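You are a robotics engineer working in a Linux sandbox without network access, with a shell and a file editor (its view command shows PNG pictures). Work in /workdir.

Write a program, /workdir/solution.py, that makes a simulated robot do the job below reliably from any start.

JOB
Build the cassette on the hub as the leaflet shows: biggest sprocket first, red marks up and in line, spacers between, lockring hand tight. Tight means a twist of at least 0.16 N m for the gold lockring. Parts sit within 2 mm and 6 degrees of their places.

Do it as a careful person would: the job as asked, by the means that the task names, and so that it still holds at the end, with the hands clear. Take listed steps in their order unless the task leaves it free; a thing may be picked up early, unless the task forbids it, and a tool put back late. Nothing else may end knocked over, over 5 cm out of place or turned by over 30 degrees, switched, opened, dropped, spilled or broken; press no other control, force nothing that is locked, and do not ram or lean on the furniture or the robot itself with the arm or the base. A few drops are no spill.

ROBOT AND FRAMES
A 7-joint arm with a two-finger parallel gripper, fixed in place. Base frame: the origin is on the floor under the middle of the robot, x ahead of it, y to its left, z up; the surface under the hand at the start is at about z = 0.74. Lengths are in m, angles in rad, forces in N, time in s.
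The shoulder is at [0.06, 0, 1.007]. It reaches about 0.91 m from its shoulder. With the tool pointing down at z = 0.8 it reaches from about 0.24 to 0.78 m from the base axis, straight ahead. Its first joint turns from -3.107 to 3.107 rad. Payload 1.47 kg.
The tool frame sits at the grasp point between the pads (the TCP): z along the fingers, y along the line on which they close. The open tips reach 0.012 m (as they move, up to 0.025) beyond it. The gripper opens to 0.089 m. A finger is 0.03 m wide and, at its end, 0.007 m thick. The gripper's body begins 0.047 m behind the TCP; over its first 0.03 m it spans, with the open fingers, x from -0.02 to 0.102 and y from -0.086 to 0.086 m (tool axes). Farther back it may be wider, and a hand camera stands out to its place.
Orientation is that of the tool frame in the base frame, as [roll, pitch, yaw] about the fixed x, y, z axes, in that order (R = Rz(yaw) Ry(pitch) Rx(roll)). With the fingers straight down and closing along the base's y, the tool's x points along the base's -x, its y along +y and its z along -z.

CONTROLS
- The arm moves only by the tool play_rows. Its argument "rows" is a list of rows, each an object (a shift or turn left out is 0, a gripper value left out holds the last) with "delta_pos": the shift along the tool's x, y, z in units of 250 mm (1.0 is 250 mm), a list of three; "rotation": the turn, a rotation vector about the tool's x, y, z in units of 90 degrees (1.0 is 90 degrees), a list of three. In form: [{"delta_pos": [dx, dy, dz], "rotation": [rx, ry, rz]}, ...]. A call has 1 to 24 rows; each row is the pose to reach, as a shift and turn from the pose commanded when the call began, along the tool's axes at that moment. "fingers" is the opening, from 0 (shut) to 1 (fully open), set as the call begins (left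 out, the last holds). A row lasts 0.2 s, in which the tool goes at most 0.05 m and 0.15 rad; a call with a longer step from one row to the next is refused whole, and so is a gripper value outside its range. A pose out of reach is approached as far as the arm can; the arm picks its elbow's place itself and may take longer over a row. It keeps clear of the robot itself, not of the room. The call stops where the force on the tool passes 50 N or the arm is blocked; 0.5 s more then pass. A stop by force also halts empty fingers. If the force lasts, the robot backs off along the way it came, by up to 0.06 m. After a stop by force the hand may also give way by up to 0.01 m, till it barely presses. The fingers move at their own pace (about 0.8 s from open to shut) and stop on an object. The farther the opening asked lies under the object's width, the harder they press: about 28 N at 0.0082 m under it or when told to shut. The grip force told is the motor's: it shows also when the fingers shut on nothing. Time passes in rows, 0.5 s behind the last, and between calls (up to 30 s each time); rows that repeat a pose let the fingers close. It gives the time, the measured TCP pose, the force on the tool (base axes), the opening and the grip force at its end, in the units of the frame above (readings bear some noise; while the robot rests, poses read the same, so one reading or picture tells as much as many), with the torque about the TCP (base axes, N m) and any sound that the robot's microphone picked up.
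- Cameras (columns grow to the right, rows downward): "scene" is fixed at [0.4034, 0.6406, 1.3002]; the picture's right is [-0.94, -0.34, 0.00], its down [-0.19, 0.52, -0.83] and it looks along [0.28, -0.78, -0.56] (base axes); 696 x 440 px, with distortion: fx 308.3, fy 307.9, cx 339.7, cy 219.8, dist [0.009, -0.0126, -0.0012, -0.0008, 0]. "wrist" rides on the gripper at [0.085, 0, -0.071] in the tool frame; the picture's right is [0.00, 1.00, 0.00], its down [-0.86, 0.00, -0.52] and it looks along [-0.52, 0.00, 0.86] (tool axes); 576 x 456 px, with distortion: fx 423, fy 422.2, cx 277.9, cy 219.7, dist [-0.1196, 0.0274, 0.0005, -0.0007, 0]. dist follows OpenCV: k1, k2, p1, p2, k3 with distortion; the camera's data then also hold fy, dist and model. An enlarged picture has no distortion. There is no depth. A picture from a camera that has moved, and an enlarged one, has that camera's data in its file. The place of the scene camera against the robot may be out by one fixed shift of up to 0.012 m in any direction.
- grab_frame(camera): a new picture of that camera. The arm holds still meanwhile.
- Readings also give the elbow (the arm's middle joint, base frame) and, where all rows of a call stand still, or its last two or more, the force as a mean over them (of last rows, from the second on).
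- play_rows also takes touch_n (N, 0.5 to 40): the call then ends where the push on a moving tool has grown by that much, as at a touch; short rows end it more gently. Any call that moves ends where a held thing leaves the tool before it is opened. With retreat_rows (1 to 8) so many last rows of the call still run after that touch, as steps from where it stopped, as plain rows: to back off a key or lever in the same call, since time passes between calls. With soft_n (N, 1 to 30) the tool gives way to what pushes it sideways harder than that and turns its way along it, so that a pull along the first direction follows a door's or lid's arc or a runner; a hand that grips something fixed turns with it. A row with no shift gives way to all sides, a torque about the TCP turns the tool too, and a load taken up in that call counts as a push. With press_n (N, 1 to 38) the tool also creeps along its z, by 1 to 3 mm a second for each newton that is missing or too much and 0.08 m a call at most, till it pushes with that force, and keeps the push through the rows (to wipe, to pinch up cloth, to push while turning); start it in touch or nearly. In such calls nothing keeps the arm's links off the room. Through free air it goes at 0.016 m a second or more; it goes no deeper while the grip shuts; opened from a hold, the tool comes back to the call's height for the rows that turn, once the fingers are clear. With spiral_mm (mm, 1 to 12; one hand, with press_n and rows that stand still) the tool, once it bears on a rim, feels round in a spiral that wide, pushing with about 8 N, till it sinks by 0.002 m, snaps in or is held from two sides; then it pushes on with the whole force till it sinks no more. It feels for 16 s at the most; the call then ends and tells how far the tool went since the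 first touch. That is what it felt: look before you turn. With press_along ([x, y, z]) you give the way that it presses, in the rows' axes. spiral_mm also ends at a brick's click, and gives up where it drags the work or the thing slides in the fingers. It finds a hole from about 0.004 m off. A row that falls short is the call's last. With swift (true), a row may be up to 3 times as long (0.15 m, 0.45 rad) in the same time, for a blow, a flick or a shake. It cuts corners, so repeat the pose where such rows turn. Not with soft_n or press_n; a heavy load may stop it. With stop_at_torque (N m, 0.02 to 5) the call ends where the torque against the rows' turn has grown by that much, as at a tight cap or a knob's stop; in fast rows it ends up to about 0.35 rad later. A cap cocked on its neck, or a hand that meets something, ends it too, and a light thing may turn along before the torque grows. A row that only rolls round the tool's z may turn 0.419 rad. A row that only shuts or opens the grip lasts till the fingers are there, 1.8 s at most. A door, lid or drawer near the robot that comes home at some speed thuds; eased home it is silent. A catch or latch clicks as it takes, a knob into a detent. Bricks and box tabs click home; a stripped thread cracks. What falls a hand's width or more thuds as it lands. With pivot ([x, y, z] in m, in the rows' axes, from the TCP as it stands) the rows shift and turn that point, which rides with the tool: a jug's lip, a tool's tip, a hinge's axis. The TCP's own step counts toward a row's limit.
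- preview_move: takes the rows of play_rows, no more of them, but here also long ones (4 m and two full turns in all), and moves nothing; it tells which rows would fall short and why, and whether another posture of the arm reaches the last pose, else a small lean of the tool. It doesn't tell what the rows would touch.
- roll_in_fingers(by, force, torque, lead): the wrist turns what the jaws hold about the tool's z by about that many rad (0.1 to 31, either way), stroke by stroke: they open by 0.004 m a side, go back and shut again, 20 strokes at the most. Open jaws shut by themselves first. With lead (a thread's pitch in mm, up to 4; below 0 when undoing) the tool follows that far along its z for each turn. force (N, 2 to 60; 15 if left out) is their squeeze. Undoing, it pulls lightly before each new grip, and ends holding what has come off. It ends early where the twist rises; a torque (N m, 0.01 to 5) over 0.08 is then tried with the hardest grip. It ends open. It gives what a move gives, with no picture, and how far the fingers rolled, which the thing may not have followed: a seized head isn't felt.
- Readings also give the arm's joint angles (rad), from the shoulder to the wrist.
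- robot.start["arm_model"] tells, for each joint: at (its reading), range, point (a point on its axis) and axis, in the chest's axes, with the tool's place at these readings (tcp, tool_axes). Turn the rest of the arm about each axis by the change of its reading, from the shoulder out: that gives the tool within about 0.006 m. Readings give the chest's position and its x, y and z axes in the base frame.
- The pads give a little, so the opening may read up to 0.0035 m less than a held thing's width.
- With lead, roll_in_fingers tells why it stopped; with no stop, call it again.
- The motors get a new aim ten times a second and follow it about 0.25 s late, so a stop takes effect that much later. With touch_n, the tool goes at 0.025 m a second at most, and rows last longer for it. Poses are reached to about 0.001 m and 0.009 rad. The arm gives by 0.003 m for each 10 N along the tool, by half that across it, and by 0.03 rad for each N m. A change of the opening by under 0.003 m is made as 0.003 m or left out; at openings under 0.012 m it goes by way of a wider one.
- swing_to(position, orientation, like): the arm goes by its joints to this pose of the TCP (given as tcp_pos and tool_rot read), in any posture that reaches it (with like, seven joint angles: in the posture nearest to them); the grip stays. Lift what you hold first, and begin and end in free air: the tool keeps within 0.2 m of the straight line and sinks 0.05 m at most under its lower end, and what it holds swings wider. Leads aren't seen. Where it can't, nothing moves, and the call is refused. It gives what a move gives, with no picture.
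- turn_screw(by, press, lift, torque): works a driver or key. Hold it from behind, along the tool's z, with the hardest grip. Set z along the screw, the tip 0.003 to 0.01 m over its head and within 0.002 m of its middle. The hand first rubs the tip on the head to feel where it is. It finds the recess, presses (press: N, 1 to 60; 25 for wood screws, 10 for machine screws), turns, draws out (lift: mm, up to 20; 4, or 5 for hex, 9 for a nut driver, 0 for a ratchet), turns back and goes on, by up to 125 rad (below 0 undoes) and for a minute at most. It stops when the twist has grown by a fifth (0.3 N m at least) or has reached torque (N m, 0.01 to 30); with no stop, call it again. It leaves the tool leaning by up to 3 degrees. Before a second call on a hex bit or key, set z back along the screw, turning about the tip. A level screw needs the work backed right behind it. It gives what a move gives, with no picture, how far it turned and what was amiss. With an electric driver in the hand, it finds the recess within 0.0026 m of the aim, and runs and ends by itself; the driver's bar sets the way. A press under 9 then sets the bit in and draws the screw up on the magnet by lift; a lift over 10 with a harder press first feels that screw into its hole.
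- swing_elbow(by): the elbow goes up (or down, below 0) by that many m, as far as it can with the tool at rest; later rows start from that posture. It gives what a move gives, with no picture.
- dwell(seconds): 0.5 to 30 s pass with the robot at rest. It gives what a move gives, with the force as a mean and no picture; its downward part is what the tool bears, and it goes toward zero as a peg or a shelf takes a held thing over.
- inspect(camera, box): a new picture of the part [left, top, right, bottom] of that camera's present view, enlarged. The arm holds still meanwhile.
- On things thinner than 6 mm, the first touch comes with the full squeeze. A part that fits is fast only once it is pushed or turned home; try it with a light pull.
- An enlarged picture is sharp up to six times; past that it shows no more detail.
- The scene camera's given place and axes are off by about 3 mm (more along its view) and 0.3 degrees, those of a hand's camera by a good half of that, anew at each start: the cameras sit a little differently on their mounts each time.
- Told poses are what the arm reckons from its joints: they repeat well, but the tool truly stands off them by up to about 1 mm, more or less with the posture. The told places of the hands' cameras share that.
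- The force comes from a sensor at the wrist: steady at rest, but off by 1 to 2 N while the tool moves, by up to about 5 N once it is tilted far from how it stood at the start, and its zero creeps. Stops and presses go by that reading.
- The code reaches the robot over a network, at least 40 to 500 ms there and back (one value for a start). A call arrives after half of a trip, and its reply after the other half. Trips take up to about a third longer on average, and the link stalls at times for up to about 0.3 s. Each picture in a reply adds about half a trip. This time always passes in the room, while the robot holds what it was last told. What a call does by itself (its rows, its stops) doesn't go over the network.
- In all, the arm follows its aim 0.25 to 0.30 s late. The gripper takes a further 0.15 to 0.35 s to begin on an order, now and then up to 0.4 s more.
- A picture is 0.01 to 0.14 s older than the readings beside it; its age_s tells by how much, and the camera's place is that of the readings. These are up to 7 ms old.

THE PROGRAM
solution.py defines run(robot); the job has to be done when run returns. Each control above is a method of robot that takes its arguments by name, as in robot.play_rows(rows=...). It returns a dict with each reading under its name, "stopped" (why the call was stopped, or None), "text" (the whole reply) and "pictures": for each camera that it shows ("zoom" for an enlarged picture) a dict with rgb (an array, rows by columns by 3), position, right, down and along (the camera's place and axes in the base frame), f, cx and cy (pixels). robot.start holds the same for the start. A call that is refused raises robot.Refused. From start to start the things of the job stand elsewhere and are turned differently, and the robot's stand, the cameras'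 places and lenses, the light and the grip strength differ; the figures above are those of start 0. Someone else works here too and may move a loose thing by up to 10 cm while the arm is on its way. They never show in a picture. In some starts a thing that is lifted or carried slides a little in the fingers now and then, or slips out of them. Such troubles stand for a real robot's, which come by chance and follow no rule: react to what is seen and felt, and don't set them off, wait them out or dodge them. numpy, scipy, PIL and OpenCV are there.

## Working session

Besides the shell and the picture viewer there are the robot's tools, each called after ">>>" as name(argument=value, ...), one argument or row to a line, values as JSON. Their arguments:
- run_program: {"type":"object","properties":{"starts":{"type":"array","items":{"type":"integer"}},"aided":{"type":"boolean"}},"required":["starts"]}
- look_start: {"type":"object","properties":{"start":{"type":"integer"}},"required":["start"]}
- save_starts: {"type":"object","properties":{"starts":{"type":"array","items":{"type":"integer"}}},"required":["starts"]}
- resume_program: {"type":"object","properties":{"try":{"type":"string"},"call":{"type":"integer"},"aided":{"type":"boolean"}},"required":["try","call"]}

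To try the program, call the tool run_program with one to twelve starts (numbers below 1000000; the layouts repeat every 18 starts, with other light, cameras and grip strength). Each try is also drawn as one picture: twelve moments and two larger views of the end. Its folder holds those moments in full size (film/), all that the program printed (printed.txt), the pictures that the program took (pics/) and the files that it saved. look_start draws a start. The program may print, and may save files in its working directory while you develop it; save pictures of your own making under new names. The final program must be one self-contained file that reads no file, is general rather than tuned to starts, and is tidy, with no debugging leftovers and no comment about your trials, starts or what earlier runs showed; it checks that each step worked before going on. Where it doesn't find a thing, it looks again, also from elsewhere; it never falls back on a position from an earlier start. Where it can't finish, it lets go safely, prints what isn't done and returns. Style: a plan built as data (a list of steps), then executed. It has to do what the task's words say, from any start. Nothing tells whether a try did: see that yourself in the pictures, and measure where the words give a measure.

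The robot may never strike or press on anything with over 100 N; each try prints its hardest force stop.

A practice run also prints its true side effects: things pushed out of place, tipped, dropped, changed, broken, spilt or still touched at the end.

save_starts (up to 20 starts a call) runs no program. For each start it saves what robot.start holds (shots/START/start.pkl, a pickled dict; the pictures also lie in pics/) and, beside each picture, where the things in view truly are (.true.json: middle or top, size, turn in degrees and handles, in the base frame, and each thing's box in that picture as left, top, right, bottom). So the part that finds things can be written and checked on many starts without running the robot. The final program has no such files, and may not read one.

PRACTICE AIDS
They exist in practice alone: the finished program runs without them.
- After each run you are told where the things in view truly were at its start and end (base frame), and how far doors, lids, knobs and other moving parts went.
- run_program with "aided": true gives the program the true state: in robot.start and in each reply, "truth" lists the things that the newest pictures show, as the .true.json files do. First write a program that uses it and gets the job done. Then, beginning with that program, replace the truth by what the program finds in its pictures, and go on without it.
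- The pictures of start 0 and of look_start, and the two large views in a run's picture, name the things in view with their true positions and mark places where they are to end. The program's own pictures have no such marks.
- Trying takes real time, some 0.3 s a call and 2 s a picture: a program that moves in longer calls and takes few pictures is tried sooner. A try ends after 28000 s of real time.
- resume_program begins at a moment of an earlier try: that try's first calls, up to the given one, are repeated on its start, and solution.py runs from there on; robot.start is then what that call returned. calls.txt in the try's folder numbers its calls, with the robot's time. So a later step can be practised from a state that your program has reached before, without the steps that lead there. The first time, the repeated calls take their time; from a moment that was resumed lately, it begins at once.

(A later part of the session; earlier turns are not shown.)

View /tmp/v.png

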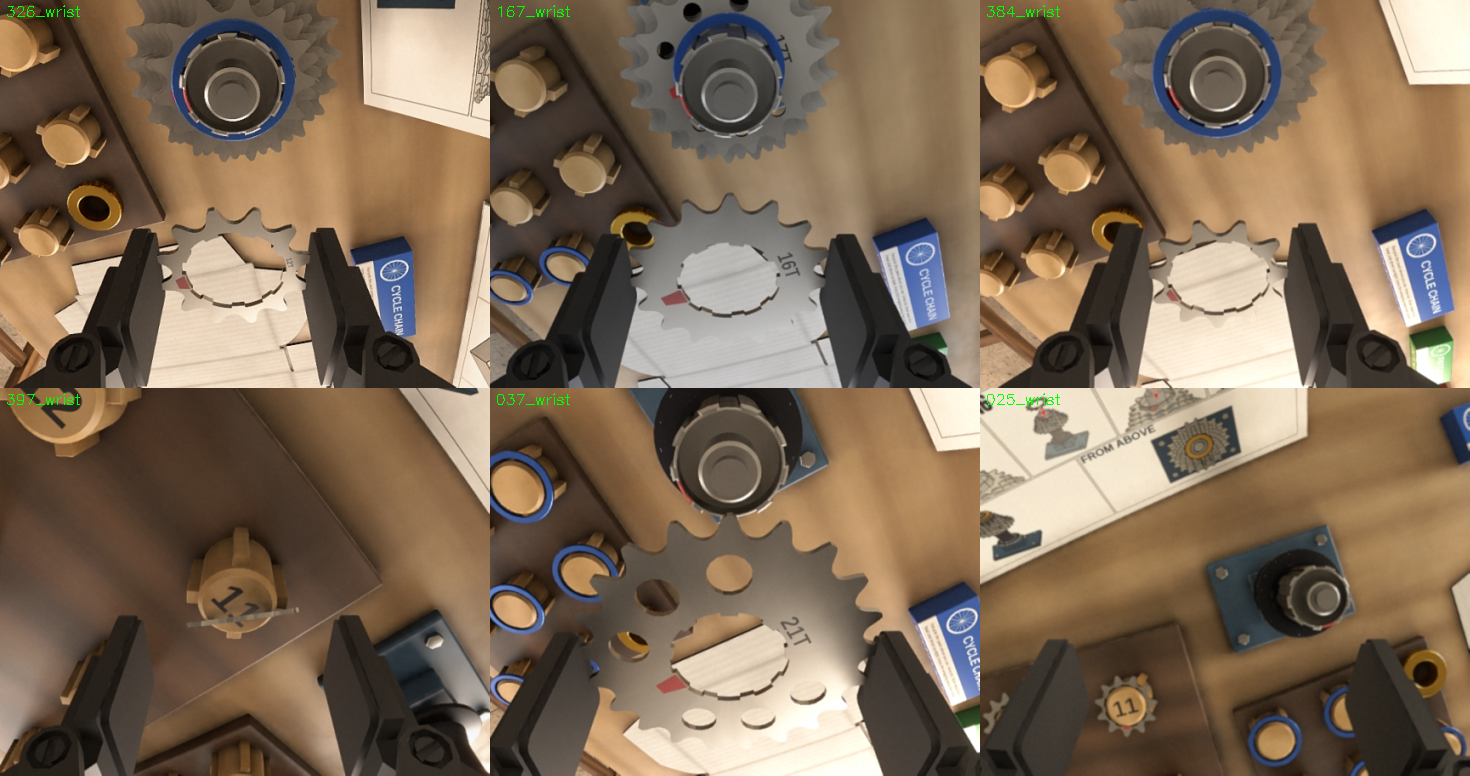

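```bash
cd /workdir/my/src; wc -l *.py; cat a_geometry.py dbg.py b_shapes.py
```

```text
  148 a_geometry.py
  169 b_shapes.py
  300 c_vision.py
  151 d_arm.py
   14 dbg.py
  508 e_job.py
   31 x1.py
   17 x2.py
   49 x3.py
 1387 total
"""Builds the cassette on the hub: sprockets from big to small, spacers between, then the lockring."""
from dataclasses import dataclass
from itertools import product

import cv2
import numpy as np
from scipy.spatial.transform import Rotation

MM = 0.001
UP = np.array([0.0, 0.0, 1.0])

SHOULDER = np.array([0.06, 0.0, 1.007])
LONGEST_STRETCH = 0.63
WRIST_LIMIT = 2.6
TRAVEL_HEIGHT = 0.912
ARM_GIVE = 0.3 * MM                         # per newton
LEANS = np.radians([0, 10, 16, 22, 27])
CAMERA_PLACE = np.array([0.0849, 0.0002, -0.0707])
CAMERA_AXES = np.array([[0.0, 1.0, 0.0], [-0.856, 0.0, -0.517], [-0.517, 0.0, 0.856]])
PAST_THE_LOAD = np.array([-0.27, 0.0, 1.0])     # a line of sight, in the tool's axes, that no held part blocks

BENCH_HEIGHT = 0.739
BOARD_HEIGHT = 0.748
CHAIN_PITCH = 12.7 * MM
SPACER_RADII = (17.5 * MM, 20.9 * MM)
SPACER_THICKNESS = 2.36 * MM
LOCKRING_RADII = (11.7 * MM, 20.0 * MM)
FLANGE_RADIUS = 29 * MM
FLANGE_DEPTH = 35.2 * MM
THREAD_LEAD = 1.06 * MM / (2 * np.pi)       # per radian
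THREAD_START = 14.5 * MM                    # the lockring's top over the hub's rim where its thread catches
THREAD_END = 8.0 * MM                       # and where it is home
SNUG, HAND_TIGHT = 0.16, 0.24               # N m

ATTEMPTS = 6
WIGGLES = [(5, 0.4 * MM, 0.026), (5, 0.8 * MM, 0.04), (7, 0.9 * MM, 0.04), (8, 1.4 * MM, 0.05)]     # push, sway, turn


# ---------------------------------------------------------------- geometry

def wrap(angle):
    return (angle + np.pi) % (2 * np.pi) - np.pi


def unit(v):
    return v / np.maximum(np.linalg.norm(v, axis=-1, keepdims=True), 1e-12)


def turn_z(angle):
    return Rotation.from_euler("z", angle).as_matrix()


def turn_y(angle):
    return Rotation.from_euler("y", angle).as_matrix()


def pointing_down(heading, lean=0.0):
    """Tool axes with the fingers down, their tips leaning toward the camera's side."""
    return turn_z(heading) @ turn_y(lean) @ np.diag([-1.0, 1.0, -1.0])


def azimuth(point):
    return np.arctan2(point[1] - SHOULDER[1], point[0] - SHOULDER[0])


def wrist_angle(point, heading):
    """About what the last joint reads with the tool pointing down at this point."""
    return wrap(azimuth(point) - heading - np.pi)


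def heading_for(point, wrist):
    return azimuth(point) - wrist - np.pi


def stretch(tool):
    """How far from the shoulder the wrist's centre has to be for this tool pose."""
    along = tool.R[:, 2]
    flange = tool.p - 0.247 * along - SHOULDER
    return float(np.linalg.norm(flange - 0.076 * unit(flange - (flange @ along) * along)))


def strain(tool):
    """Zero for a tool pose that the arm reaches with ease; grows quickly beyond that."""
    wrist = wrist_angle(tool.p, tool.heading)
    return 2000 * max(stretch(tool) - LONGEST_STRETCH, 0) + 200 * max(abs(wrist) - WRIST_LIMIT, 0)


def level_distance(a, b):
    return float(np.linalg.norm(a[:2] - b[:2]))


def ring_points(radius, z=0.0, count=36):
    angles = np.linspace(0, 2 * np.pi, count, endpoint=False)
    return np.c_[radius * np.cos(angles), radius * np.sin(angles), np.full(count, z)]


class Pose:
    """A rigid placement: position p and axes R."""

    def __init__(self, p=(0.0, 0.0, 0.0), R=None):
        self.p = np.array(p, float)
        self.R = np.eye(3) if R is None else np.array(R, float)

    def __matmul__(self, other):
        return Pose(self.p + self.R @ other.p, self.R @ other.R)

    def inverse(self):
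        return Pose(-self.R.T @ self.p, self.R.T)

    def apply(self, points):
        return points @ self.R.T + self.p

    def nudged(self, step):
        """Shifted by step[:3] and turned about its own origin by the rotation vector step[3:]."""
        return Pose(self.p + step[:3], Rotation.from_rotvec(step[3:]).as_matrix() @ self.R)

    def offset_from(self, other):
        return np.r_[self.p - other.p, Rotation.from_matrix(self.R @ other.R.T).as_rotvec()]

    def raised(self, height):
        return Pose(self.p + height * UP, self.R)

    def at_height(self, z):
        return self.raised(z - self.p[2])

    def spun(self, angle):
        return Pose(self.p, self.R @ turn_z(angle))

    @property
    def yaw(self):
        return np.arctan2(self.R[1, 0], self.R[0, 0])

    @property
    def heading(self):
        """The yaw of a tool that points down."""
        return wrap(self.yaw + np.pi)

    @property
    def lean(self):
        """The lean of a tool that points down."""
        return np.arcsin(self.R[2, 0])

    @property
    def tilt(self):
        return np.arccos(np.clip(self.R[2, 2], -1.0, 1.0))


NOMINAL_MOUNT = Pose(CAMERA_PLACE, unit(CAMERA_AXES).T)


import pickle  # DBG
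np.set_printoptions(suppress=True, precision=2, linewidth=200)  # DBG
LOG = open("log.txt", "w")  # DBG
def log(*a): print(*a, file=LOG, flush=True)  # DBG
def fmt(P): return f"{P.p*1000} yaw {np.degrees(P.yaw):.1f} tilt {np.degrees(P.R[:2,2])}"  # DBG
def dbg_note(s):  # DBG
    known = ('clock','tcp_pos','tool_rot','force:','torque','gripper_width','grasp_force','joint angles','elbow','joints allow','chest')  # DBG
    ex = [x for x in s.reply['text'].split('\n') if not x.startswith(known)]  # DBG
    if ex and s.reply is not s.robot.start: log('   note:', [x[:200] for x in ex])  # DBG
def show(s, tag):  # DBG
    l = s.reply  # DBG
    log(' ', tag, 't', l['clock'], 'p', s.tool.p*1000, 'err', s.tool.offset_from(s.aim)*1000, 'F', l['force'], 'T', l['torque'], 'w', l['gripper_width'], 'g', l['grasp_force'], 'q', np.array(l['joint angles'])[[2,6]])  # DBG


# ---------------------------------------------------------------- shapes of the parts

class Outline:
    """Edge samples of a thing in its own frame.

    `faces` is, for an edge that shows from one side only, the direction of that side, else zero.
    """

    def __init__(self, points, tangents, faces=None):
        self.points, self.tangents = points, tangents
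        self.faces = np.zeros_like(points) if faces is None else faces

    def __add__(self, other):
        return Outline(np.vstack([self.points, other.points]), np.vstack([self.tangents, other.tangents]),
                       np.vstack([self.faces, other.faces]))

    def seen_from(self, side):
        """The same edges, showing only to eyes on their right (side 1) or left (side -1)."""
        return Outline(self.points, self.tangents, side * np.cross(self.tangents, UP))

    def lowered(self, depth):
        return Outline(self.points - depth * UP, self.tangents, self.faces)

    def only(self, keep):
        return Outline(self.points[keep], self.tangents[keep], self.faces[keep])

    def in_view(self, view, pose):
        """The edge samples that the view can show, with their pixels and edge normals there."""
        points = pose.apply(self.points)
        pixels = view.project(points)
        along = unit(view.project(points + 1e-5 * self.tangents @ pose.R.T) - pixels)
        facing = ((self.faces @ pose.R.T) * unit(view.camera.p - points)).sum(axis=1)
        keep = view.contains(pixels) & ((facing > 0.05) | ~self.faces.any(axis=1))
        return self.points[keep], pixels[keep], np.c_[along[:, 1], -along[:, 0]][keep]


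def path_outline(corners, spacing):
    """Evenly spaced samples along a polyline."""
    steps = np.diff(corners, axis=0)
    ends = np.cumsum(np.linalg.norm(steps, axis=1))
    count = max(int(round(ends[-1] / spacing)), 1)
    at = (np.arange(count) + 0.5) * ends[-1] / count
    index = np.searchsorted(ends, at)
    tangents = unit(steps[index])
    return Outline(corners[index + 1] - tangents * (ends[index] - at)[:, None], tangents)


def polar_outline(angles, radii, z, spacing):
    return path_outline(np.c_[radii * np.cos(angles), radii * np.sin(angles), np.full(len(angles), z)], spacing)


def circle_outline(radius, z=0.0, spacing=0.8 * MM):
    return polar_outline(np.linspace(0, 2 * np.pi, 181), radius, z, spacing)


def spline_outline(inner, outer, half_width, marked_half_width, z=0.0):
    """Nine splines: at the inner radius around every 40 degrees, widest at the red mark."""
    degrees = np.arange(0.0, 360.1, 0.2)
    off_middle = abs((degrees + 20) % 40 - 20)
    limit = np.where(abs(wrap(np.radians(degrees))) < np.radians(20), marked_half_width, half_width)
    return polar_outline(np.radians(degrees), np.where(off_middle < limit, inner, outer), z, 0.55 * MM)


def finger_outline():
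    """Straight silhouette edges of the fully open fingers, in the tool frame."""
    lines = [((-11, 44.4, 11.0), (12, 44.4, 11.0)), ((-14.5, 44.4, 7), (-14.5, 44.4, -16)),
             ((16, 47.5, 9.3), (16, 50.5, 9.3)), ((16, 51.1, 8), (16, 51.1, -2)),
             ((16, 51.9, -7), (16, 51.9, -18))]
    pieces = [path_outline(np.array(line) * [1, side, 1] * MM, 0.7 * MM) for line in lines for side in (-1, 1)]
    return sum(pieces[1:], pieces[0])


def tip_reach(opening):
    """How far the finger tips stand beyond the TCP at this opening."""
    return np.sqrt((54.7 * MM) ** 2 - (opening / 2 - 9.4 * MM) ** 2) - 29.4 * MM


def hand_points(opening):
    """Points on the underside of the fingers, their links and the camera, in the tool frame."""
    finger = [(0, 0), (0, 7), (10, 7), (20, 7.5), (30, 8), (40, 18), (50, 32), (59, 41), (90, 41), (15, 0), (30, 0)]
    points = [(x * MM, side * (opening / 2 + out * MM), tip_reach(opening) - up * MM)
              for up, out in finger for x in (-15, -7, 0, 7, 15) for side in (-1, 1)]
    body = [(x, -47) for x in (-20, 20, 40, 60, 80, 102)] + [(102, -70), (102, -95), (-40, -80), (-45, -120)]
    return np.array(points + [(x * MM, y * MM, z * MM) for x, z in body for y in range(-60, 61, 10)])


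def clearance(points, posts):
    """The least distance from the points to upright posts, given as rows of x, y, top height and radius."""
    aside = np.linalg.norm(points[:, None, :2] - posts[:, :2], axis=2) - posts[:, 3]
    return float(np.maximum(aside, points[:, None, 2] - posts[:, 2]).min())


@dataclass(frozen=True, eq=False)
class Part:
    """A kind of part. Its origin is the middle of its top face; x points to its red mark, if any."""

    name: str
    outline: Outline        # all its edges, for measuring
    template: Outline       # its plainest edges, for searching
    least_score: float      # how well the template has to match
    least_share: float      # how much of the outline has to match
    waits_at: float         # height of its top as it is laid out
    thickness: float = 0.0
    width: float = 0.0      # what the gripper reads on it
    bite: float = 0.0       # how far the finger tips reach below its top
    weight: float = 0.0     # N, roughly
    teeth: int = 0

    def contact(self, place, heading):
        """How far off its middle, along the heading, the jaws meet the part: they close on the nearest teeth."""
        if not self.teeth:
            return 0.0
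        return -self.width / 2 * np.sin(wrap(self.teeth * (place.yaw - heading - np.pi / 2)) / self.teeth)

    def grip(self, place, heading, lean):
        """The tool pose that holds the part where it lies. A leaning hand grips near its low corner."""
        axes, leaning = pointing_down(heading, lean), min(lean / 0.35, 1.0)
        spot = place.p + leaning * self.contact(place, heading) * turn_z(heading)[:, 0] - self.bite * UP
        return Pose(spot - axes @ [-11 * MM * leaning, 0.0, tip_reach(self.width)], axes)

    def overhang(self, held):
        """How far the fingers' lowest corner stands below the part's top, given its pose in the tool frame."""
        corners = [(x, y * self.width / 2, tip_reach(self.width)) for x in (-15 * MM, 15 * MM) for y in (-1, 1)]
        return -held.inverse().apply(np.array(corners))[:, 2].min()


def sprocket(teeth):
    pitch_radius = CHAIN_PITCH / 2 / np.sin(np.pi / teeth)
    angles = np.linspace(0, 2 * np.pi, 100 * teeth + 1)
    phase = abs((angles * teeth / (2 * np.pi) + 0.5) % 1 - 0.5)
    height = np.interp(phase, [0, 0.062, 0.11, 0.158, 0.2, 0.24, 0.3, 0.39, 0.5],
                       [2.0, 1.97, 1.18, 0.09, -1.09, -2.01, -2.92, -3.62, -3.86]) * MM
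    rim = polar_outline(angles, pitch_radius + height, 0.0, 1.0 * MM)
    bore = spline_outline(16.26 * MM, 17.45 * MM, 8.1, 13.3)
    return Part(f"{teeth}-tooth sprocket", rim + bore, rim, 0.66, 0.6, 0.7765, thickness=1.8 * MM,
                width=2 * pitch_radius + 1.7 * MM, bite=(4.3 if teeth > 11 else 3.7) * MM, weight=0.002 * teeth ** 2,
                teeth=teeth)


def spacer():
    inner, outer = (circle_outline(r) for r in SPACER_RADII)
    walls = inner.lowered(SPACER_THICKNESS).seen_from(-1) + outer.lowered(SPACER_THICKNESS).seen_from(1)
    return Part("spacer", inner + outer + walls, inner + outer, 0.66, 0.56, 0.771, thickness=SPACER_THICKNESS,
                width=41.3 * MM, bite=5.0 * MM)


def lockring():
    inner, outer = LOCKRING_RADII
    chamfer = 0.65 * MM
    edges = (circle_outline(inner, -chamfer) + circle_outline(inner + chamfer)
             + circle_outline(outer, -chamfer) + circle_outline(outer - chamfer))
    return Part("lockring", edges, circle_outline(inner + 0.2 * MM) + circle_outline(outer), 0.7, 0.54, 0.7595,
                thickness=12 * MM, width=39.1 * MM, bite=4.6 * MM, weight=0.4)


def hub():
    """Its origin is the middle of the freehub's rim; the axle stands out above it."""
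    edges = (circle_outline(5 * MM, 12 * MM) + circle_outline(7.5 * MM, 8 * MM) + circle_outline(8.5 * MM, 7 * MM)
             + circle_outline(15.07 * MM) + spline_outline(15.52 * MM, 16.32 * MM, 12.5, 17.4)
             + spline_outline(16.02 * MM, 17.25 * MM, 9.8, 14.8, -0.9 * MM))
    template = (circle_outline(5 * MM, 12 * MM, 0.4 * MM) + circle_outline(8.5 * MM, 7 * MM, 0.7 * MM)
                + circle_outline(15.1 * MM, 0.0, 1.2 * MM) + circle_outline(FLANGE_RADIUS, -FLANGE_DEPTH, 1.5 * MM))
    return Part("hub", edges, template, 0.42, 0.5, 0.857)


SPROCKETS = [sprocket(teeth) for teeth in (21, 19, 17, 16, 15, 14, 13, 12, 11)]
SPACER, LOCKRING, HUB = spacer(), lockring(), hub()
```

```bash
cd /workdir/my/src; cat c_vision.py
```

```text
# ---------------------------------------------------------------- seeing

def sample(image, pixels):
    """Bilinear values of an image at an array of (column, row) places of shape (m, n, 2)."""
    pixels = pixels.astype(np.float32)
    return cv2.remap(image, pixels[..., 0], pixels[..., 1], cv2.INTER_LINEAR, borderMode=cv2.BORDER_REPLICATE)


def edge_directions(image):
    """Doubled-angle edge directions: of about unit length on edges and zero elsewhere."""
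    gx, gy = (cv2.Sobel(image, cv2.CV_32F, *order) / 8 for order in ((1, 0), (0, 1)))
    weight = 1 / ((gx * gx + gy * gy).sum(axis=2) + 25)
    return np.dstack([(gx * gx - gy * gy).sum(axis=2) * weight, 2 * (gx * gy).sum(axis=2) * weight])


class View:
    """A hand-camera picture, placed in the base frame through the calibrated mount."""

    def __init__(self, picture, mount):
        self.rgb = picture["rgb"]
        axes = np.array([picture["right"], picture["down"], picture["along"]], float).T
        told = Pose(picture["position"], Rotation.from_matrix(axes).as_matrix())
        self.tool = told @ NOMINAL_MOUNT.inverse()
        self.camera = self.tool @ mount
        self.focal = np.array([picture["f"], picture.get("fy", picture["f"])], float)
        self.centre = np.array([picture["cx"], picture["cy"]], float)
        self.dist = np.array(picture.get("dist", np.zeros(5)), float)
        self.size = np.array(self.rgb.shape[1::-1])
        self._smooth, self._directions = {}, {}

    def project(self, points):
        local = (points - self.camera.p) @ self.camera.R
        xy = local[..., :2] / np.maximum(local[..., 2:], 1e-3)
        k1, k2, p1, p2, k3 = self.dist
        x, y = xy[..., 0], xy[..., 1]
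        r2 = np.minimum(x * x + y * y, 1.5)
        gain = 1 + r2 * (k1 + r2 * (k2 + r2 * k3))
        xy = np.stack([x * gain + 2 * p1 * x * y + p2 * (r2 + 2 * x * x),
                       y * gain + 2 * p2 * x * y + p1 * (r2 + 2 * y * y)], axis=-1)
        return xy * self.focal + self.centre

    def contains(self, pixels, margin=2):
        return ((pixels >= margin) & (pixels <= self.size - 1 - margin)).all(axis=-1)

    def pixels_per_metre(self, point):
        return self.focal[0] / max((point - self.camera.p) @ self.camera.R[:, 2], 0.02)

    def middle_at(self, z):
        """Where the camera's axis meets the level plane at height z."""
        along = self.camera.R[:, 2]
        return self.camera.p + along * (z - self.camera.p[2]) / along[2]

    def smooth(self, sigma):
        """The picture blurred, on a scale that evens out contrast between dark and bright."""
        sigma = round(sigma, 1)
        if sigma not in self._smooth:
            self._smooth[sigma] = cv2.GaussianBlur(np.sqrt(self.rgb.astype(np.float32) + 20) * 20, (0, 0), sigma)
        return self._smooth[sigma]

    def agreement(self, outline, pose, sigma=1.2):
        """How well the picture's edges run along an outline: up to 1."""
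        if sigma not in self._directions:
            self._directions[sigma] = edge_directions(self.smooth(sigma) * max(sigma, 1.0))
        _, pixels, normals = outline.in_view(self, pose)
        if len(pixels) < 20:
            return 0.0
        doubled = np.c_[normals[:, 0] ** 2 - normals[:, 1] ** 2, 2 * normals[:, 0] * normals[:, 1]]
        return float((sample(self._directions[sigma], pixels[None])[0] * doubled).sum(axis=1).mean())

    def colours(self, points):
        """Shares of red, green and blue at base-frame points, as three rows."""
        rgb = sample(self.rgb, self.project(points)[None])[0].astype(float) + 5
        return (rgb / rgb.sum(axis=1, keepdims=True)).T

    def redness(self, points):
        red, green, blue = self.colours(points)
        return red - 2 * green + blue


class EdgeMap:
    """A view's edges as they would lie on planes parallel to a frame's xy plane, for template search."""

    CELL = 1.0 * MM

    def __init__(self, view, frame, half_span):
        self.view, self.frame = view, frame
        self.steps = np.arange(-half_span, half_span, self.CELL)
        self._fields = {}

    def field(self, rise):
        key = round(rise / MM)
        if key not in self._fields:
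            x, y = np.meshgrid(self.steps, self.steps)
            pixels = self.view.project(self.frame.apply(np.dstack([x, y, np.full_like(x, rise)])))
            blur = max(0.5 * self.CELL * self.view.pixels_per_metre(self.frame.raised(rise).p), 0.5)
            flat = cv2.GaussianBlur(sample(self.view.smooth(blur), pixels), (0, 0), 0.7)
            self._fields[key] = edge_directions(flat) * self.view.contains(pixels)[..., None]
        return self._fields[key]

    def match(self, outline, rise, yaw):
        """For each cell, how well the outline fits with its origin there."""
        points = outline.points @ turn_z(yaw).T
        doubled = 2 * (np.arctan2(outline.tangents[:, 1], outline.tangents[:, 0]) + yaw) + np.pi
        votes = np.c_[np.cos(doubled), np.sin(doubled)] / len(points)
        half = int(abs(points[:, :2]).max() / self.CELL) + 2
        cells = np.round(points[:, :2] / self.CELL).astype(int) + half
        levels = np.round(points[:, 2] / (3 * MM))
        total = 0.0
        for level in np.unique(levels):
            on = levels == level
            kernel = np.zeros((2 * half + 1, 2 * half + 1, 2), np.float32)
            np.add.at(kernel, (cells[on, 1], cells[on, 0]), votes[on])
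            field = cv2.copyMakeBorder(self.field(rise + points[on, 2].mean()), *[half] * 4, cv2.BORDER_CONSTANT)
            total = total + cv2.matchTemplate(field, kernel, cv2.TM_CCORR)
        return total

    def detect(self, part, rise=0.0, lenience=0.0):
        """(score, pose) of all that looks like the part with its top this far over the frame's plane."""
        yaws = np.arange(8) * np.pi / 4 / part.teeth if part.teeth else [0.0]
        scores = np.array([self.match(part.template, rise, yaw) for yaw in yaws])
        best, found = scores.max(axis=0), []
        for _ in range(24):
            row, column = np.unravel_index(best.argmax(), best.shape)
            if best[row, column] < part.least_score - lenience:
                break
            pose = self.frame @ Pose([*self.steps[[column, row]], rise], turn_z(yaws[scores[:, row, column].argmax()]))
            if has_colour_of(part, self.view, pose):
                found.append((float(best[row, column]), turned_to_mark(part, self.view, pose)[0]))
            cv2.circle(best, (int(column), int(row)), 12, 0.0, -1)
        return found


def has_colour_of(part, view, pose):
    """Spacers are blue, the lockring is golden and the hub stands on a blue plate."""
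    if part is SPACER:
        red, _, blue = view.colours(pose.apply(ring_points(np.mean(SPACER_RADII))))
        return np.median(blue - red) > 0.05
    if part is LOCKRING:
        return np.median(view.redness(pose.apply(ring_points(np.mean(LOCKRING_RADII))))) < -0.055
    if part is HUB:
        red, _, blue = view.colours(pose.at_height(BENCH_HEIGHT + 5 * MM).apply(ring_points(35 * MM)))
        return np.mean(blue - red > 0.04) > 0.3
    return True


def turned_to_mark(part, view, pose):
    """The pose spun so that x points to the red mark, and whether that mark shows clearly."""
    if part is HUB:
        turns = np.radians(np.arange(0, 360, 4))
        mark = np.c_[np.full(6, 16.2), np.zeros(6), np.linspace(-30, -8, 6)] * MM
    elif part.teeth:
        turns = np.arange(part.teeth) * 2 * np.pi / part.teeth
        mark = np.c_[np.linspace(17.2, min(20.5, part.width / MM / 2 - 4.6), 6), np.zeros((6, 2))] * MM
    else:
        return pose, True
    red = np.array([view.redness(pose.spun(turn).apply(mark)).mean() for turn in turns])
    if part is HUB:
        red *= [pose.spun(turn).R[:, 0] @ (view.camera.p - pose.p) > 16 * MM for turn in turns]
        red = (np.roll(red, 2) + np.roll(red, 1) + red + np.roll(red, -1) + np.roll(red, -2)) / 5
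    return pose.spun(turns[red.argmax()]), red.max() - np.median(red) > 0.08


def nearest_edges(view, pixels, normals, reach):
    """For each pixel, the signed distance along its normal to the best edge, and that edge's strength."""
    step = max(0.5, reach / 12)
    offsets = np.arange(-np.ceil(reach / step) - 2, np.ceil(reach / step) + 3) * step
    profile = sample(view.smooth(max(0.8, reach / 5)), pixels[:, None] + offsets[:, None] * normals[:, None])
    slope = np.linalg.norm(profile[:, 2:] - profile[:, :-2], axis=2) / (2 * step) * max(1.0, reach / 4)
    before, middle, after = slope[:, :-2], slope[:, 1:-1], slope[:, 2:]
    offsets = offsets[2:-2]
    merit = np.sqrt(middle) * np.exp(-(offsets / reach) ** 2) * ((middle >= before) & (middle >= after))
    at = np.arange(len(pixels)), merit.argmax(axis=1)
    bend = np.minimum(before[at] - 2 * middle[at] + after[at], -1e-6)
    distance = offsets[at[1]] + step * np.clip((before[at] - after[at]) / (2 * bend), -0.5, 0.5)
    return distance, np.where(merit[at] > 0, middle[at], 0.0)


def fit_outline(views, outline, start, leeway, reaches=(1.0, 0.7, 0.5, 0.35, 0.25, 0.25), prior=None):
    """Pull a pose onto the pictures' edges; returns it with the share of its outline that matches.

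    leeway is the expected spread about the prior (three shifts, three turns); reaches are in mm.
    """
    pose, prior, share = start, prior or start, 0.0
    stiffness = np.diag(1 / np.asarray(leeway, float) ** 2)
    for reach in reaches:
        matches = []
        for view in views:
            points, pixels, normals = outline.in_view(view, pose)
            if len(points) < 20:
                return pose, 0.0
            scale = view.pixels_per_metre(pose.p)
            window = max(reach * MM * scale, 1.5)
            distance, strength = nearest_edges(view, pixels, normals, window)
            matches.append((view, points, pixels + distance[:, None] * normals, normals,
                            np.clip((strength - 1.5) / 2.5, 0, 1), window, scale))
        for _ in range(4):
            hessian, gradient, shares = stiffness.copy(), stiffness @ prior.offset_from(pose), []
            for view, points, edges, normals, trust, window, scale in matches:
                world = pose.apply(points)
                pixels = view.project(world)
                error = ((edges - pixels) * normals).sum(axis=1)
                by_shift = np.stack([((view.project(world + 1e-5 * axis) - pixels) * normals).sum(axis=1) / 1e-5
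                                     for axis in np.eye(3)], axis=1)
                jacobian = np.c_[by_shift, np.cross(world - pose.p, by_shift)]
                weight = trust / (1 + (error / (0.3 * window)) ** 2) ** 2 / window ** 2
                hessian += jacobian.T @ (jacobian * weight[:, None])
                gradient += jacobian.T @ (error * weight)
                shares.append(np.mean(trust * (abs(error) < max(0.13 * MM * scale, 0.7))))
            pose, share = pose.nudged(np.linalg.solve(hessian, gradient)), float(np.mean(shares))
    return pose, share


def measure(view, part, guess, tilt_leeway=0.002, shifts=((0, 0, 0),)):
    """The best fit of a part near a guess, started at each of the shifts (mm), and its matching share."""
    spin = 0.05 if part.teeth or part is HUB else 1e-4
    leeway = [3 * MM] * 3 + [tilt_leeway] * 2 + [spin]
    fits = [fit_outline([view], part.outline, Pose(guess.p + np.array(shift) * MM, guess.R), leeway,
                        reaches=reaches, prior=guess)
            for shift in shifts for reaches in ((0.7, 0.5, 0.35, 0.25, 0.25), (2, 1.5, 1, 0.7, 0.5, 0.35, 0.25, 0.25))]
    return max(fits, key=lambda fit: fit[1])


def along_sight(view, point, distances):
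    """Shifts (mm) along the line of sight to a point: where one picture leaves the most doubt."""
    return [distance * unit(point - view.camera.p) for distance in distances]


def locate(view, part, guess, radius, rises=(-4, 0, 4), tilt_leeway=0.03):
    """The part's pose within a radius of a guess, or None if it doesn't show there.

    It is tried at these rises (mm) over the guess, and at ever greater tilts until it fits well.
    """
    pose, share = measure(view, part, guess, tilt_leeway)
    for tilt, count in ((0.0, 1), (0.17, 6), (0.34, 12)):
        found = []
        for axis in ring_points(tilt, count=count):
            edges = EdgeMap(view, guess.nudged(np.r_[0.0, 0.0, 0.0, axis]), radius + part.width / 2 + 5 * MM)
            found += [entry for rise in rises for entry in edges.detect(part, rise * MM, lenience=0.2)
                      if level_distance(entry[1].p, guess.p) < radius]
        fits = [measure(view, part, start, 0.08 if tilt else tilt_leeway, along_sight(view, start.p, (-1.5, 0, 1.5)))
                for _, start in sorted(found, key=lambda entry: -entry[0])[:4]]
        for fit, fit_share in sorted(fits, key=lambda fit: -fit[1])[:1]:
            if fit_share > share + 0.35 * tilt:     # a ring fits a mirrored tilt about as well as its true one
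                pose, share = fit, fit_share
        if share > part.least_share + (0.15 if part.teeth else 0.06):
            break
    pose, marked = turned_to_mark(part, view, pose)
    log('   locate', part.name, fmt(pose), 'share %.2f' % share, marked, 'shift', (pose.p - guess.p) * 1000, 'level', tilt)  # DBG
    return pose if share > part.least_share and marked else None


def measure_hub(view, guess):
    """The hub's upright pose within a few millimetres of a guess, or None if it doesn't show there."""
    pose, share = measure(view, HUB, guess)
    if share < HUB.least_share + 0.12:
        pose, share = measure(view, HUB, guess, shifts=list(product((-1.5, 0, 1.5), (-1.5, 0, 1.5), (-2, 0, 2))))
    log('   hub', fmt(pose), 'share %.2f' % share, 'moved', (pose.p - guess.p) * 1000)  # DBG
    return Pose(pose.p, turn_z(pose.yaw)) if share > HUB.least_share else None


def hub_drift(view, hub, ring):
    """How far to the picture's side of its known place the hub shows through a held ring; None if it's unclear."""
    eye, points = ring.inverse().apply(view.camera.p), (ring.inverse() @ hub).apply(HUB.outline.points)
    crossing = eye + (points - eye) * eye[2] / (eye[2] - points[:, 2:])
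    visible = HUB.outline.only(np.linalg.norm(crossing, axis=1) < 14.8 * MM)
    fits = [fit_outline([view], visible, Pose(hub.p + np.array([x, y, 0]) * MM, hub.R), [2 * MM] * 2 + [1e-4] * 4,
                        reaches=(0.7, 0.5, 0.35, 0.25, 0.25), prior=hub) for x, y in product((-0.8, 0, 0.8), repeat=2)]
    pose, share = max(fits, key=lambda fit: fit[1])
    side = unit(view.camera.R[:, 0] * [1, 1, 0])
    log('   drift', (pose.p - hub.p) * 1000, 'side', side * (side @ (pose.p - hub.p)) * 1000, 'share %.2f' % share)  # DBG
    return side * (side @ (pose.p - hub.p)) if share > 0.42 else None


def measure_on_hub(view, part, hub, seat):
    """A sprocket's best fit on the hub's axis, from its seat upward, and its matching share."""
    places = [hub.raised(height) for height in np.arange(seat - 2 * MM, 8 * MM, 0.5 * MM)]
    guess = max(places, key=lambda place: view.agreement(part.template, place))
    return measure(view, part, guess, shifts=[(0, 0, rise) for rise in (-1, 0, 1)])


def spacer_shows(view, hub, seat):
    """Whether a blue ring lies round the hub on the camera's side, anywhere from its seat upward."""
    ring = ring_points(np.mean(SPACER_RADII))
    near = ring[unit(ring)[:, :2] @ unit((view.camera.p - hub.p)[:2]) > 0.5]
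    colours = [view.colours(near + hub.raised(height).p) for height in np.arange(seat, 0.0, 1 * MM)]
    log('   blue', np.array([np.mean(blue - red > 0.05) for red, _, blue in colours])[::3])  # DBG
    return any(np.mean(blue - red > 0.05) > 0.6 for red, _, blue in colours)


def calibrate_mount(pictures):
    """The camera's true mount, from where the fully open fingers show; and how well they match."""
    views = [View(picture, NOMINAL_MOUNT) for picture in pictures]
    for view in views:
        view.camera = NOMINAL_MOUNT
    fits = [fit_outline(views, finger_outline(), Pose(depth * MM * NOMINAL_MOUNT.R[:, 2]), [3 * MM] * 3 + [0.003] * 3,
                        reaches=(3, 2, 1.2, 0.8, 0.5, 0.4, 0.4), prior=Pose()) for depth in (-6, -3, 0, 3, 6)]
    fingers, share = max(fits, key=lambda fit: fit[1])
    return fingers.inverse() @ NOMINAL_MOUNT, share
```

```bash
cd /workdir/my/src; cat d_arm.py
```

```text
# ---------------------------------------------------------------- the arm

class Arm:
    """Moves the tool to poses in the base frame, keeping track of the pose last commanded."""

    def __init__(self, robot):
        self.robot = robot
        self.mount = NOMINAL_MOUNT
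        self.note(robot.start)
        self.aim = self.tool

    def note(self, reply):
        self.tool = Pose(reply["tcp_pos"], Rotation.from_euler("xyz", reply["tool_rot"]).as_matrix())
        self.force, self.torque = np.array(reply["force"]), np.array(reply["torque"])
        self.opening = reply["gripper_width"]
        self.joints = reply["joint angles"]
        self.reply = reply  # DBG
        dbg_note(self)  # DBG

    def play(self, poses, **options):
        """Runs through the poses, one row each; returns whether the tool got to the last."""
        rows = []
        for pose in poses:
            step = self.aim.inverse() @ pose
            rows.append({"delta_pos": (step.p / 0.25).tolist(),
                         "rotation": (Rotation.from_matrix(step.R).as_rotvec() / (np.pi / 2)).tolist()})
        reply = self.robot.play_rows(rows=rows, **options)
        self.note(reply)
        miss = self.tool.offset_from(poses[-1])
        on_line = np.linalg.norm(miss[:2]) < 3 * MM and np.linalg.norm(miss[3:]) < 0.03
        cut_short = bool(reply["stopped"]) or "out of reach" in reply["text"]
        if "press_n" in options and not cut_short:
            self.aim = poses[-1].at_height(self.tool.p[2] - ARM_GIVE * max(self.force[2], 0.0))
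        elif not cut_short:
            self.aim = poses[-1]
        elif on_line and "now the measured one" not in reply["text"]:
            self.aim = poses[-1].at_height(self.tool.p[2])
        else:
            self.aim = self.tool
        arrived = on_line and abs(miss[2]) < 4 * MM and not cut_short
        if not arrived and "press_n" not in options and "touch_n" not in options: log("   not arrived", miss * 1000, reply["stopped"])  # DBG
        return arrived

    def follow(self, poses, settle=0, **options):
        poses = poses + poses[-1:] * settle
        return all(self.play(poses[i:i + 24], **options) for i in range(0, len(poses), 24))

    def move(self, *targets, step=0.04, settle=0, **options):
        """Goes straight to each target in turn."""
        poses, start = [], self.aim
        for target in targets:
            poses += straight_path(start, target, step)
            start = target
        return self.follow(poses, settle, **options)

    def travel(self, target):
        """Goes to a pose by way of the travel height; a shoulder that has wound itself up is unwound once."""
        arrived = self.follow(route(self.aim, target), settle=2)
        if not arrived or abs(self.joints[0]) > 2.6 or abs(self.joints[2]) > 1.6:
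            log('   unwinding', self.joints)  # DBG
            rest = resting_pose(self.aim)
            self.follow(route(self.aim, rest))
            self.swing(rest)
            arrived = self.follow(route(self.aim, target), settle=2)
        if arrived:
            self.catch_up()
        return arrived

    def catch_up(self):
        """At rest in free air, corrects the commanded pose by any miss that isn't mere scatter; tells if it did."""
        miss = self.tool.offset_from(self.aim)
        off = abs(miss) > [0.55 * MM, 0.55 * MM, 0.7 * MM, 0.008, 0.008, 0.008]
        self.aim = self.aim.nudged(miss * off)
        return off.any()

    def park(self, target, step=0.01):
        """Goes to a pose in free air and corrects until the readings agree with it."""
        for _ in range(3):
            if not self.move(target, step=step, settle=1):
                return False
            if not self.catch_up():
                break
        return True

    def swing(self, target):
        """Goes by the joints to a pose high in free air; returns whether it could."""
        posture = [azimuth(target.p), 0.1, 0.0, 1.8, 0.0, 1.2, wrist_angle(target.p, target.heading)]
        try:
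            self.note(self.robot.swing_to(position=target.p.tolist(), like=[float(q) for q in posture],
                                          orientation=Rotation.from_matrix(target.R).as_euler("xyz").tolist()))
        except self.robot.Refused:
            return False
        arrived = np.linalg.norm(self.tool.p - target.p) < 3 * MM
        self.aim = target if arrived else self.tool
        return arrived

    def set_opening(self, opening):
        self.play([self.aim], fingers=float(np.clip((opening + 1 * MM) / 0.09, 0.0, 1.0)))

    def twist_about(self, point):
        """The torque on the tool about the upright axis through a point."""
        return self.torque[2] + np.cross(self.tool.p - point, self.force)[2]

    def picture(self):
        return self.robot.grab_frame(camera="wrist")["pictures"]["wrist"]

    def look(self):
        return View(self.picture(), self.mount)


def straight_path(start, end, step):
    way = end.offset_from(start)
    count = int(np.ceil(max(np.linalg.norm(way[:3]) / step, np.linalg.norm(way[3:]) / 0.14, 1e-6)))
    return [start.nudged(way * (i + 1) / count) for i in range(count)]


def level_path(start, end):
    """Tool poses along a line, with the wrist angle and the lean changing evenly."""
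    first, last = (np.array([*pose.p, wrist_angle(pose.p, pose.heading), pose.lean]) for pose in (start, end))
    turn = abs(last - first)[3:].sum() + abs(wrap(azimuth(end.p) - azimuth(start.p)))
    count = int(np.ceil(max(np.linalg.norm(end.p - start.p) / 0.04, turn / 0.13, 1e-6)))
    return [Pose(at[:3], pointing_down(heading_for(at[:3], at[3]), at[4]))
            for at in np.linspace(first, last, count + 1)[1:]]


def route(start, end):
    """Tool poses up to the travel height, across, and down."""
    over_start, over_end = (pose.at_height(max(pose.p[2], TRAVEL_HEIGHT)) for pose in (start, end))
    corners = [start, over_start, *level_path(over_start, over_end), end]
    return [pose for pair in zip(corners, corners[1:]) for pose in straight_path(*pair, 0.045)]


def resting_pose(tool):
    """A pose high over the bench, in the same direction from the shoulder and with the same heading."""
    return Pose(SHOULDER + 0.55 * turn_z(azimuth(tool.p))[:, 0], pointing_down(tool.heading))


def viewpoint(angle, radius):
    """A tool pose from which the camera surveys the bench at this azimuth and distance from the shoulder."""
    reach = min(radius, 0.56)
    outward = turn_y(-np.arctan2(radius - reach, 0.35))
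    place = SHOULDER + reach * turn_z(angle)[:, 0]
    return Pose(place, turn_z(angle) @ outward @ pointing_down(-np.pi / 2, 0.26)).at_height(1.06)


def overhead(camera):
    """The tool pose that puts the camera at this place, looking straight down."""
    axes = pointing_down(heading_for(camera, 0.0), 0.54)
    return Pose(camera - axes @ CAMERA_PLACE, axes)
```

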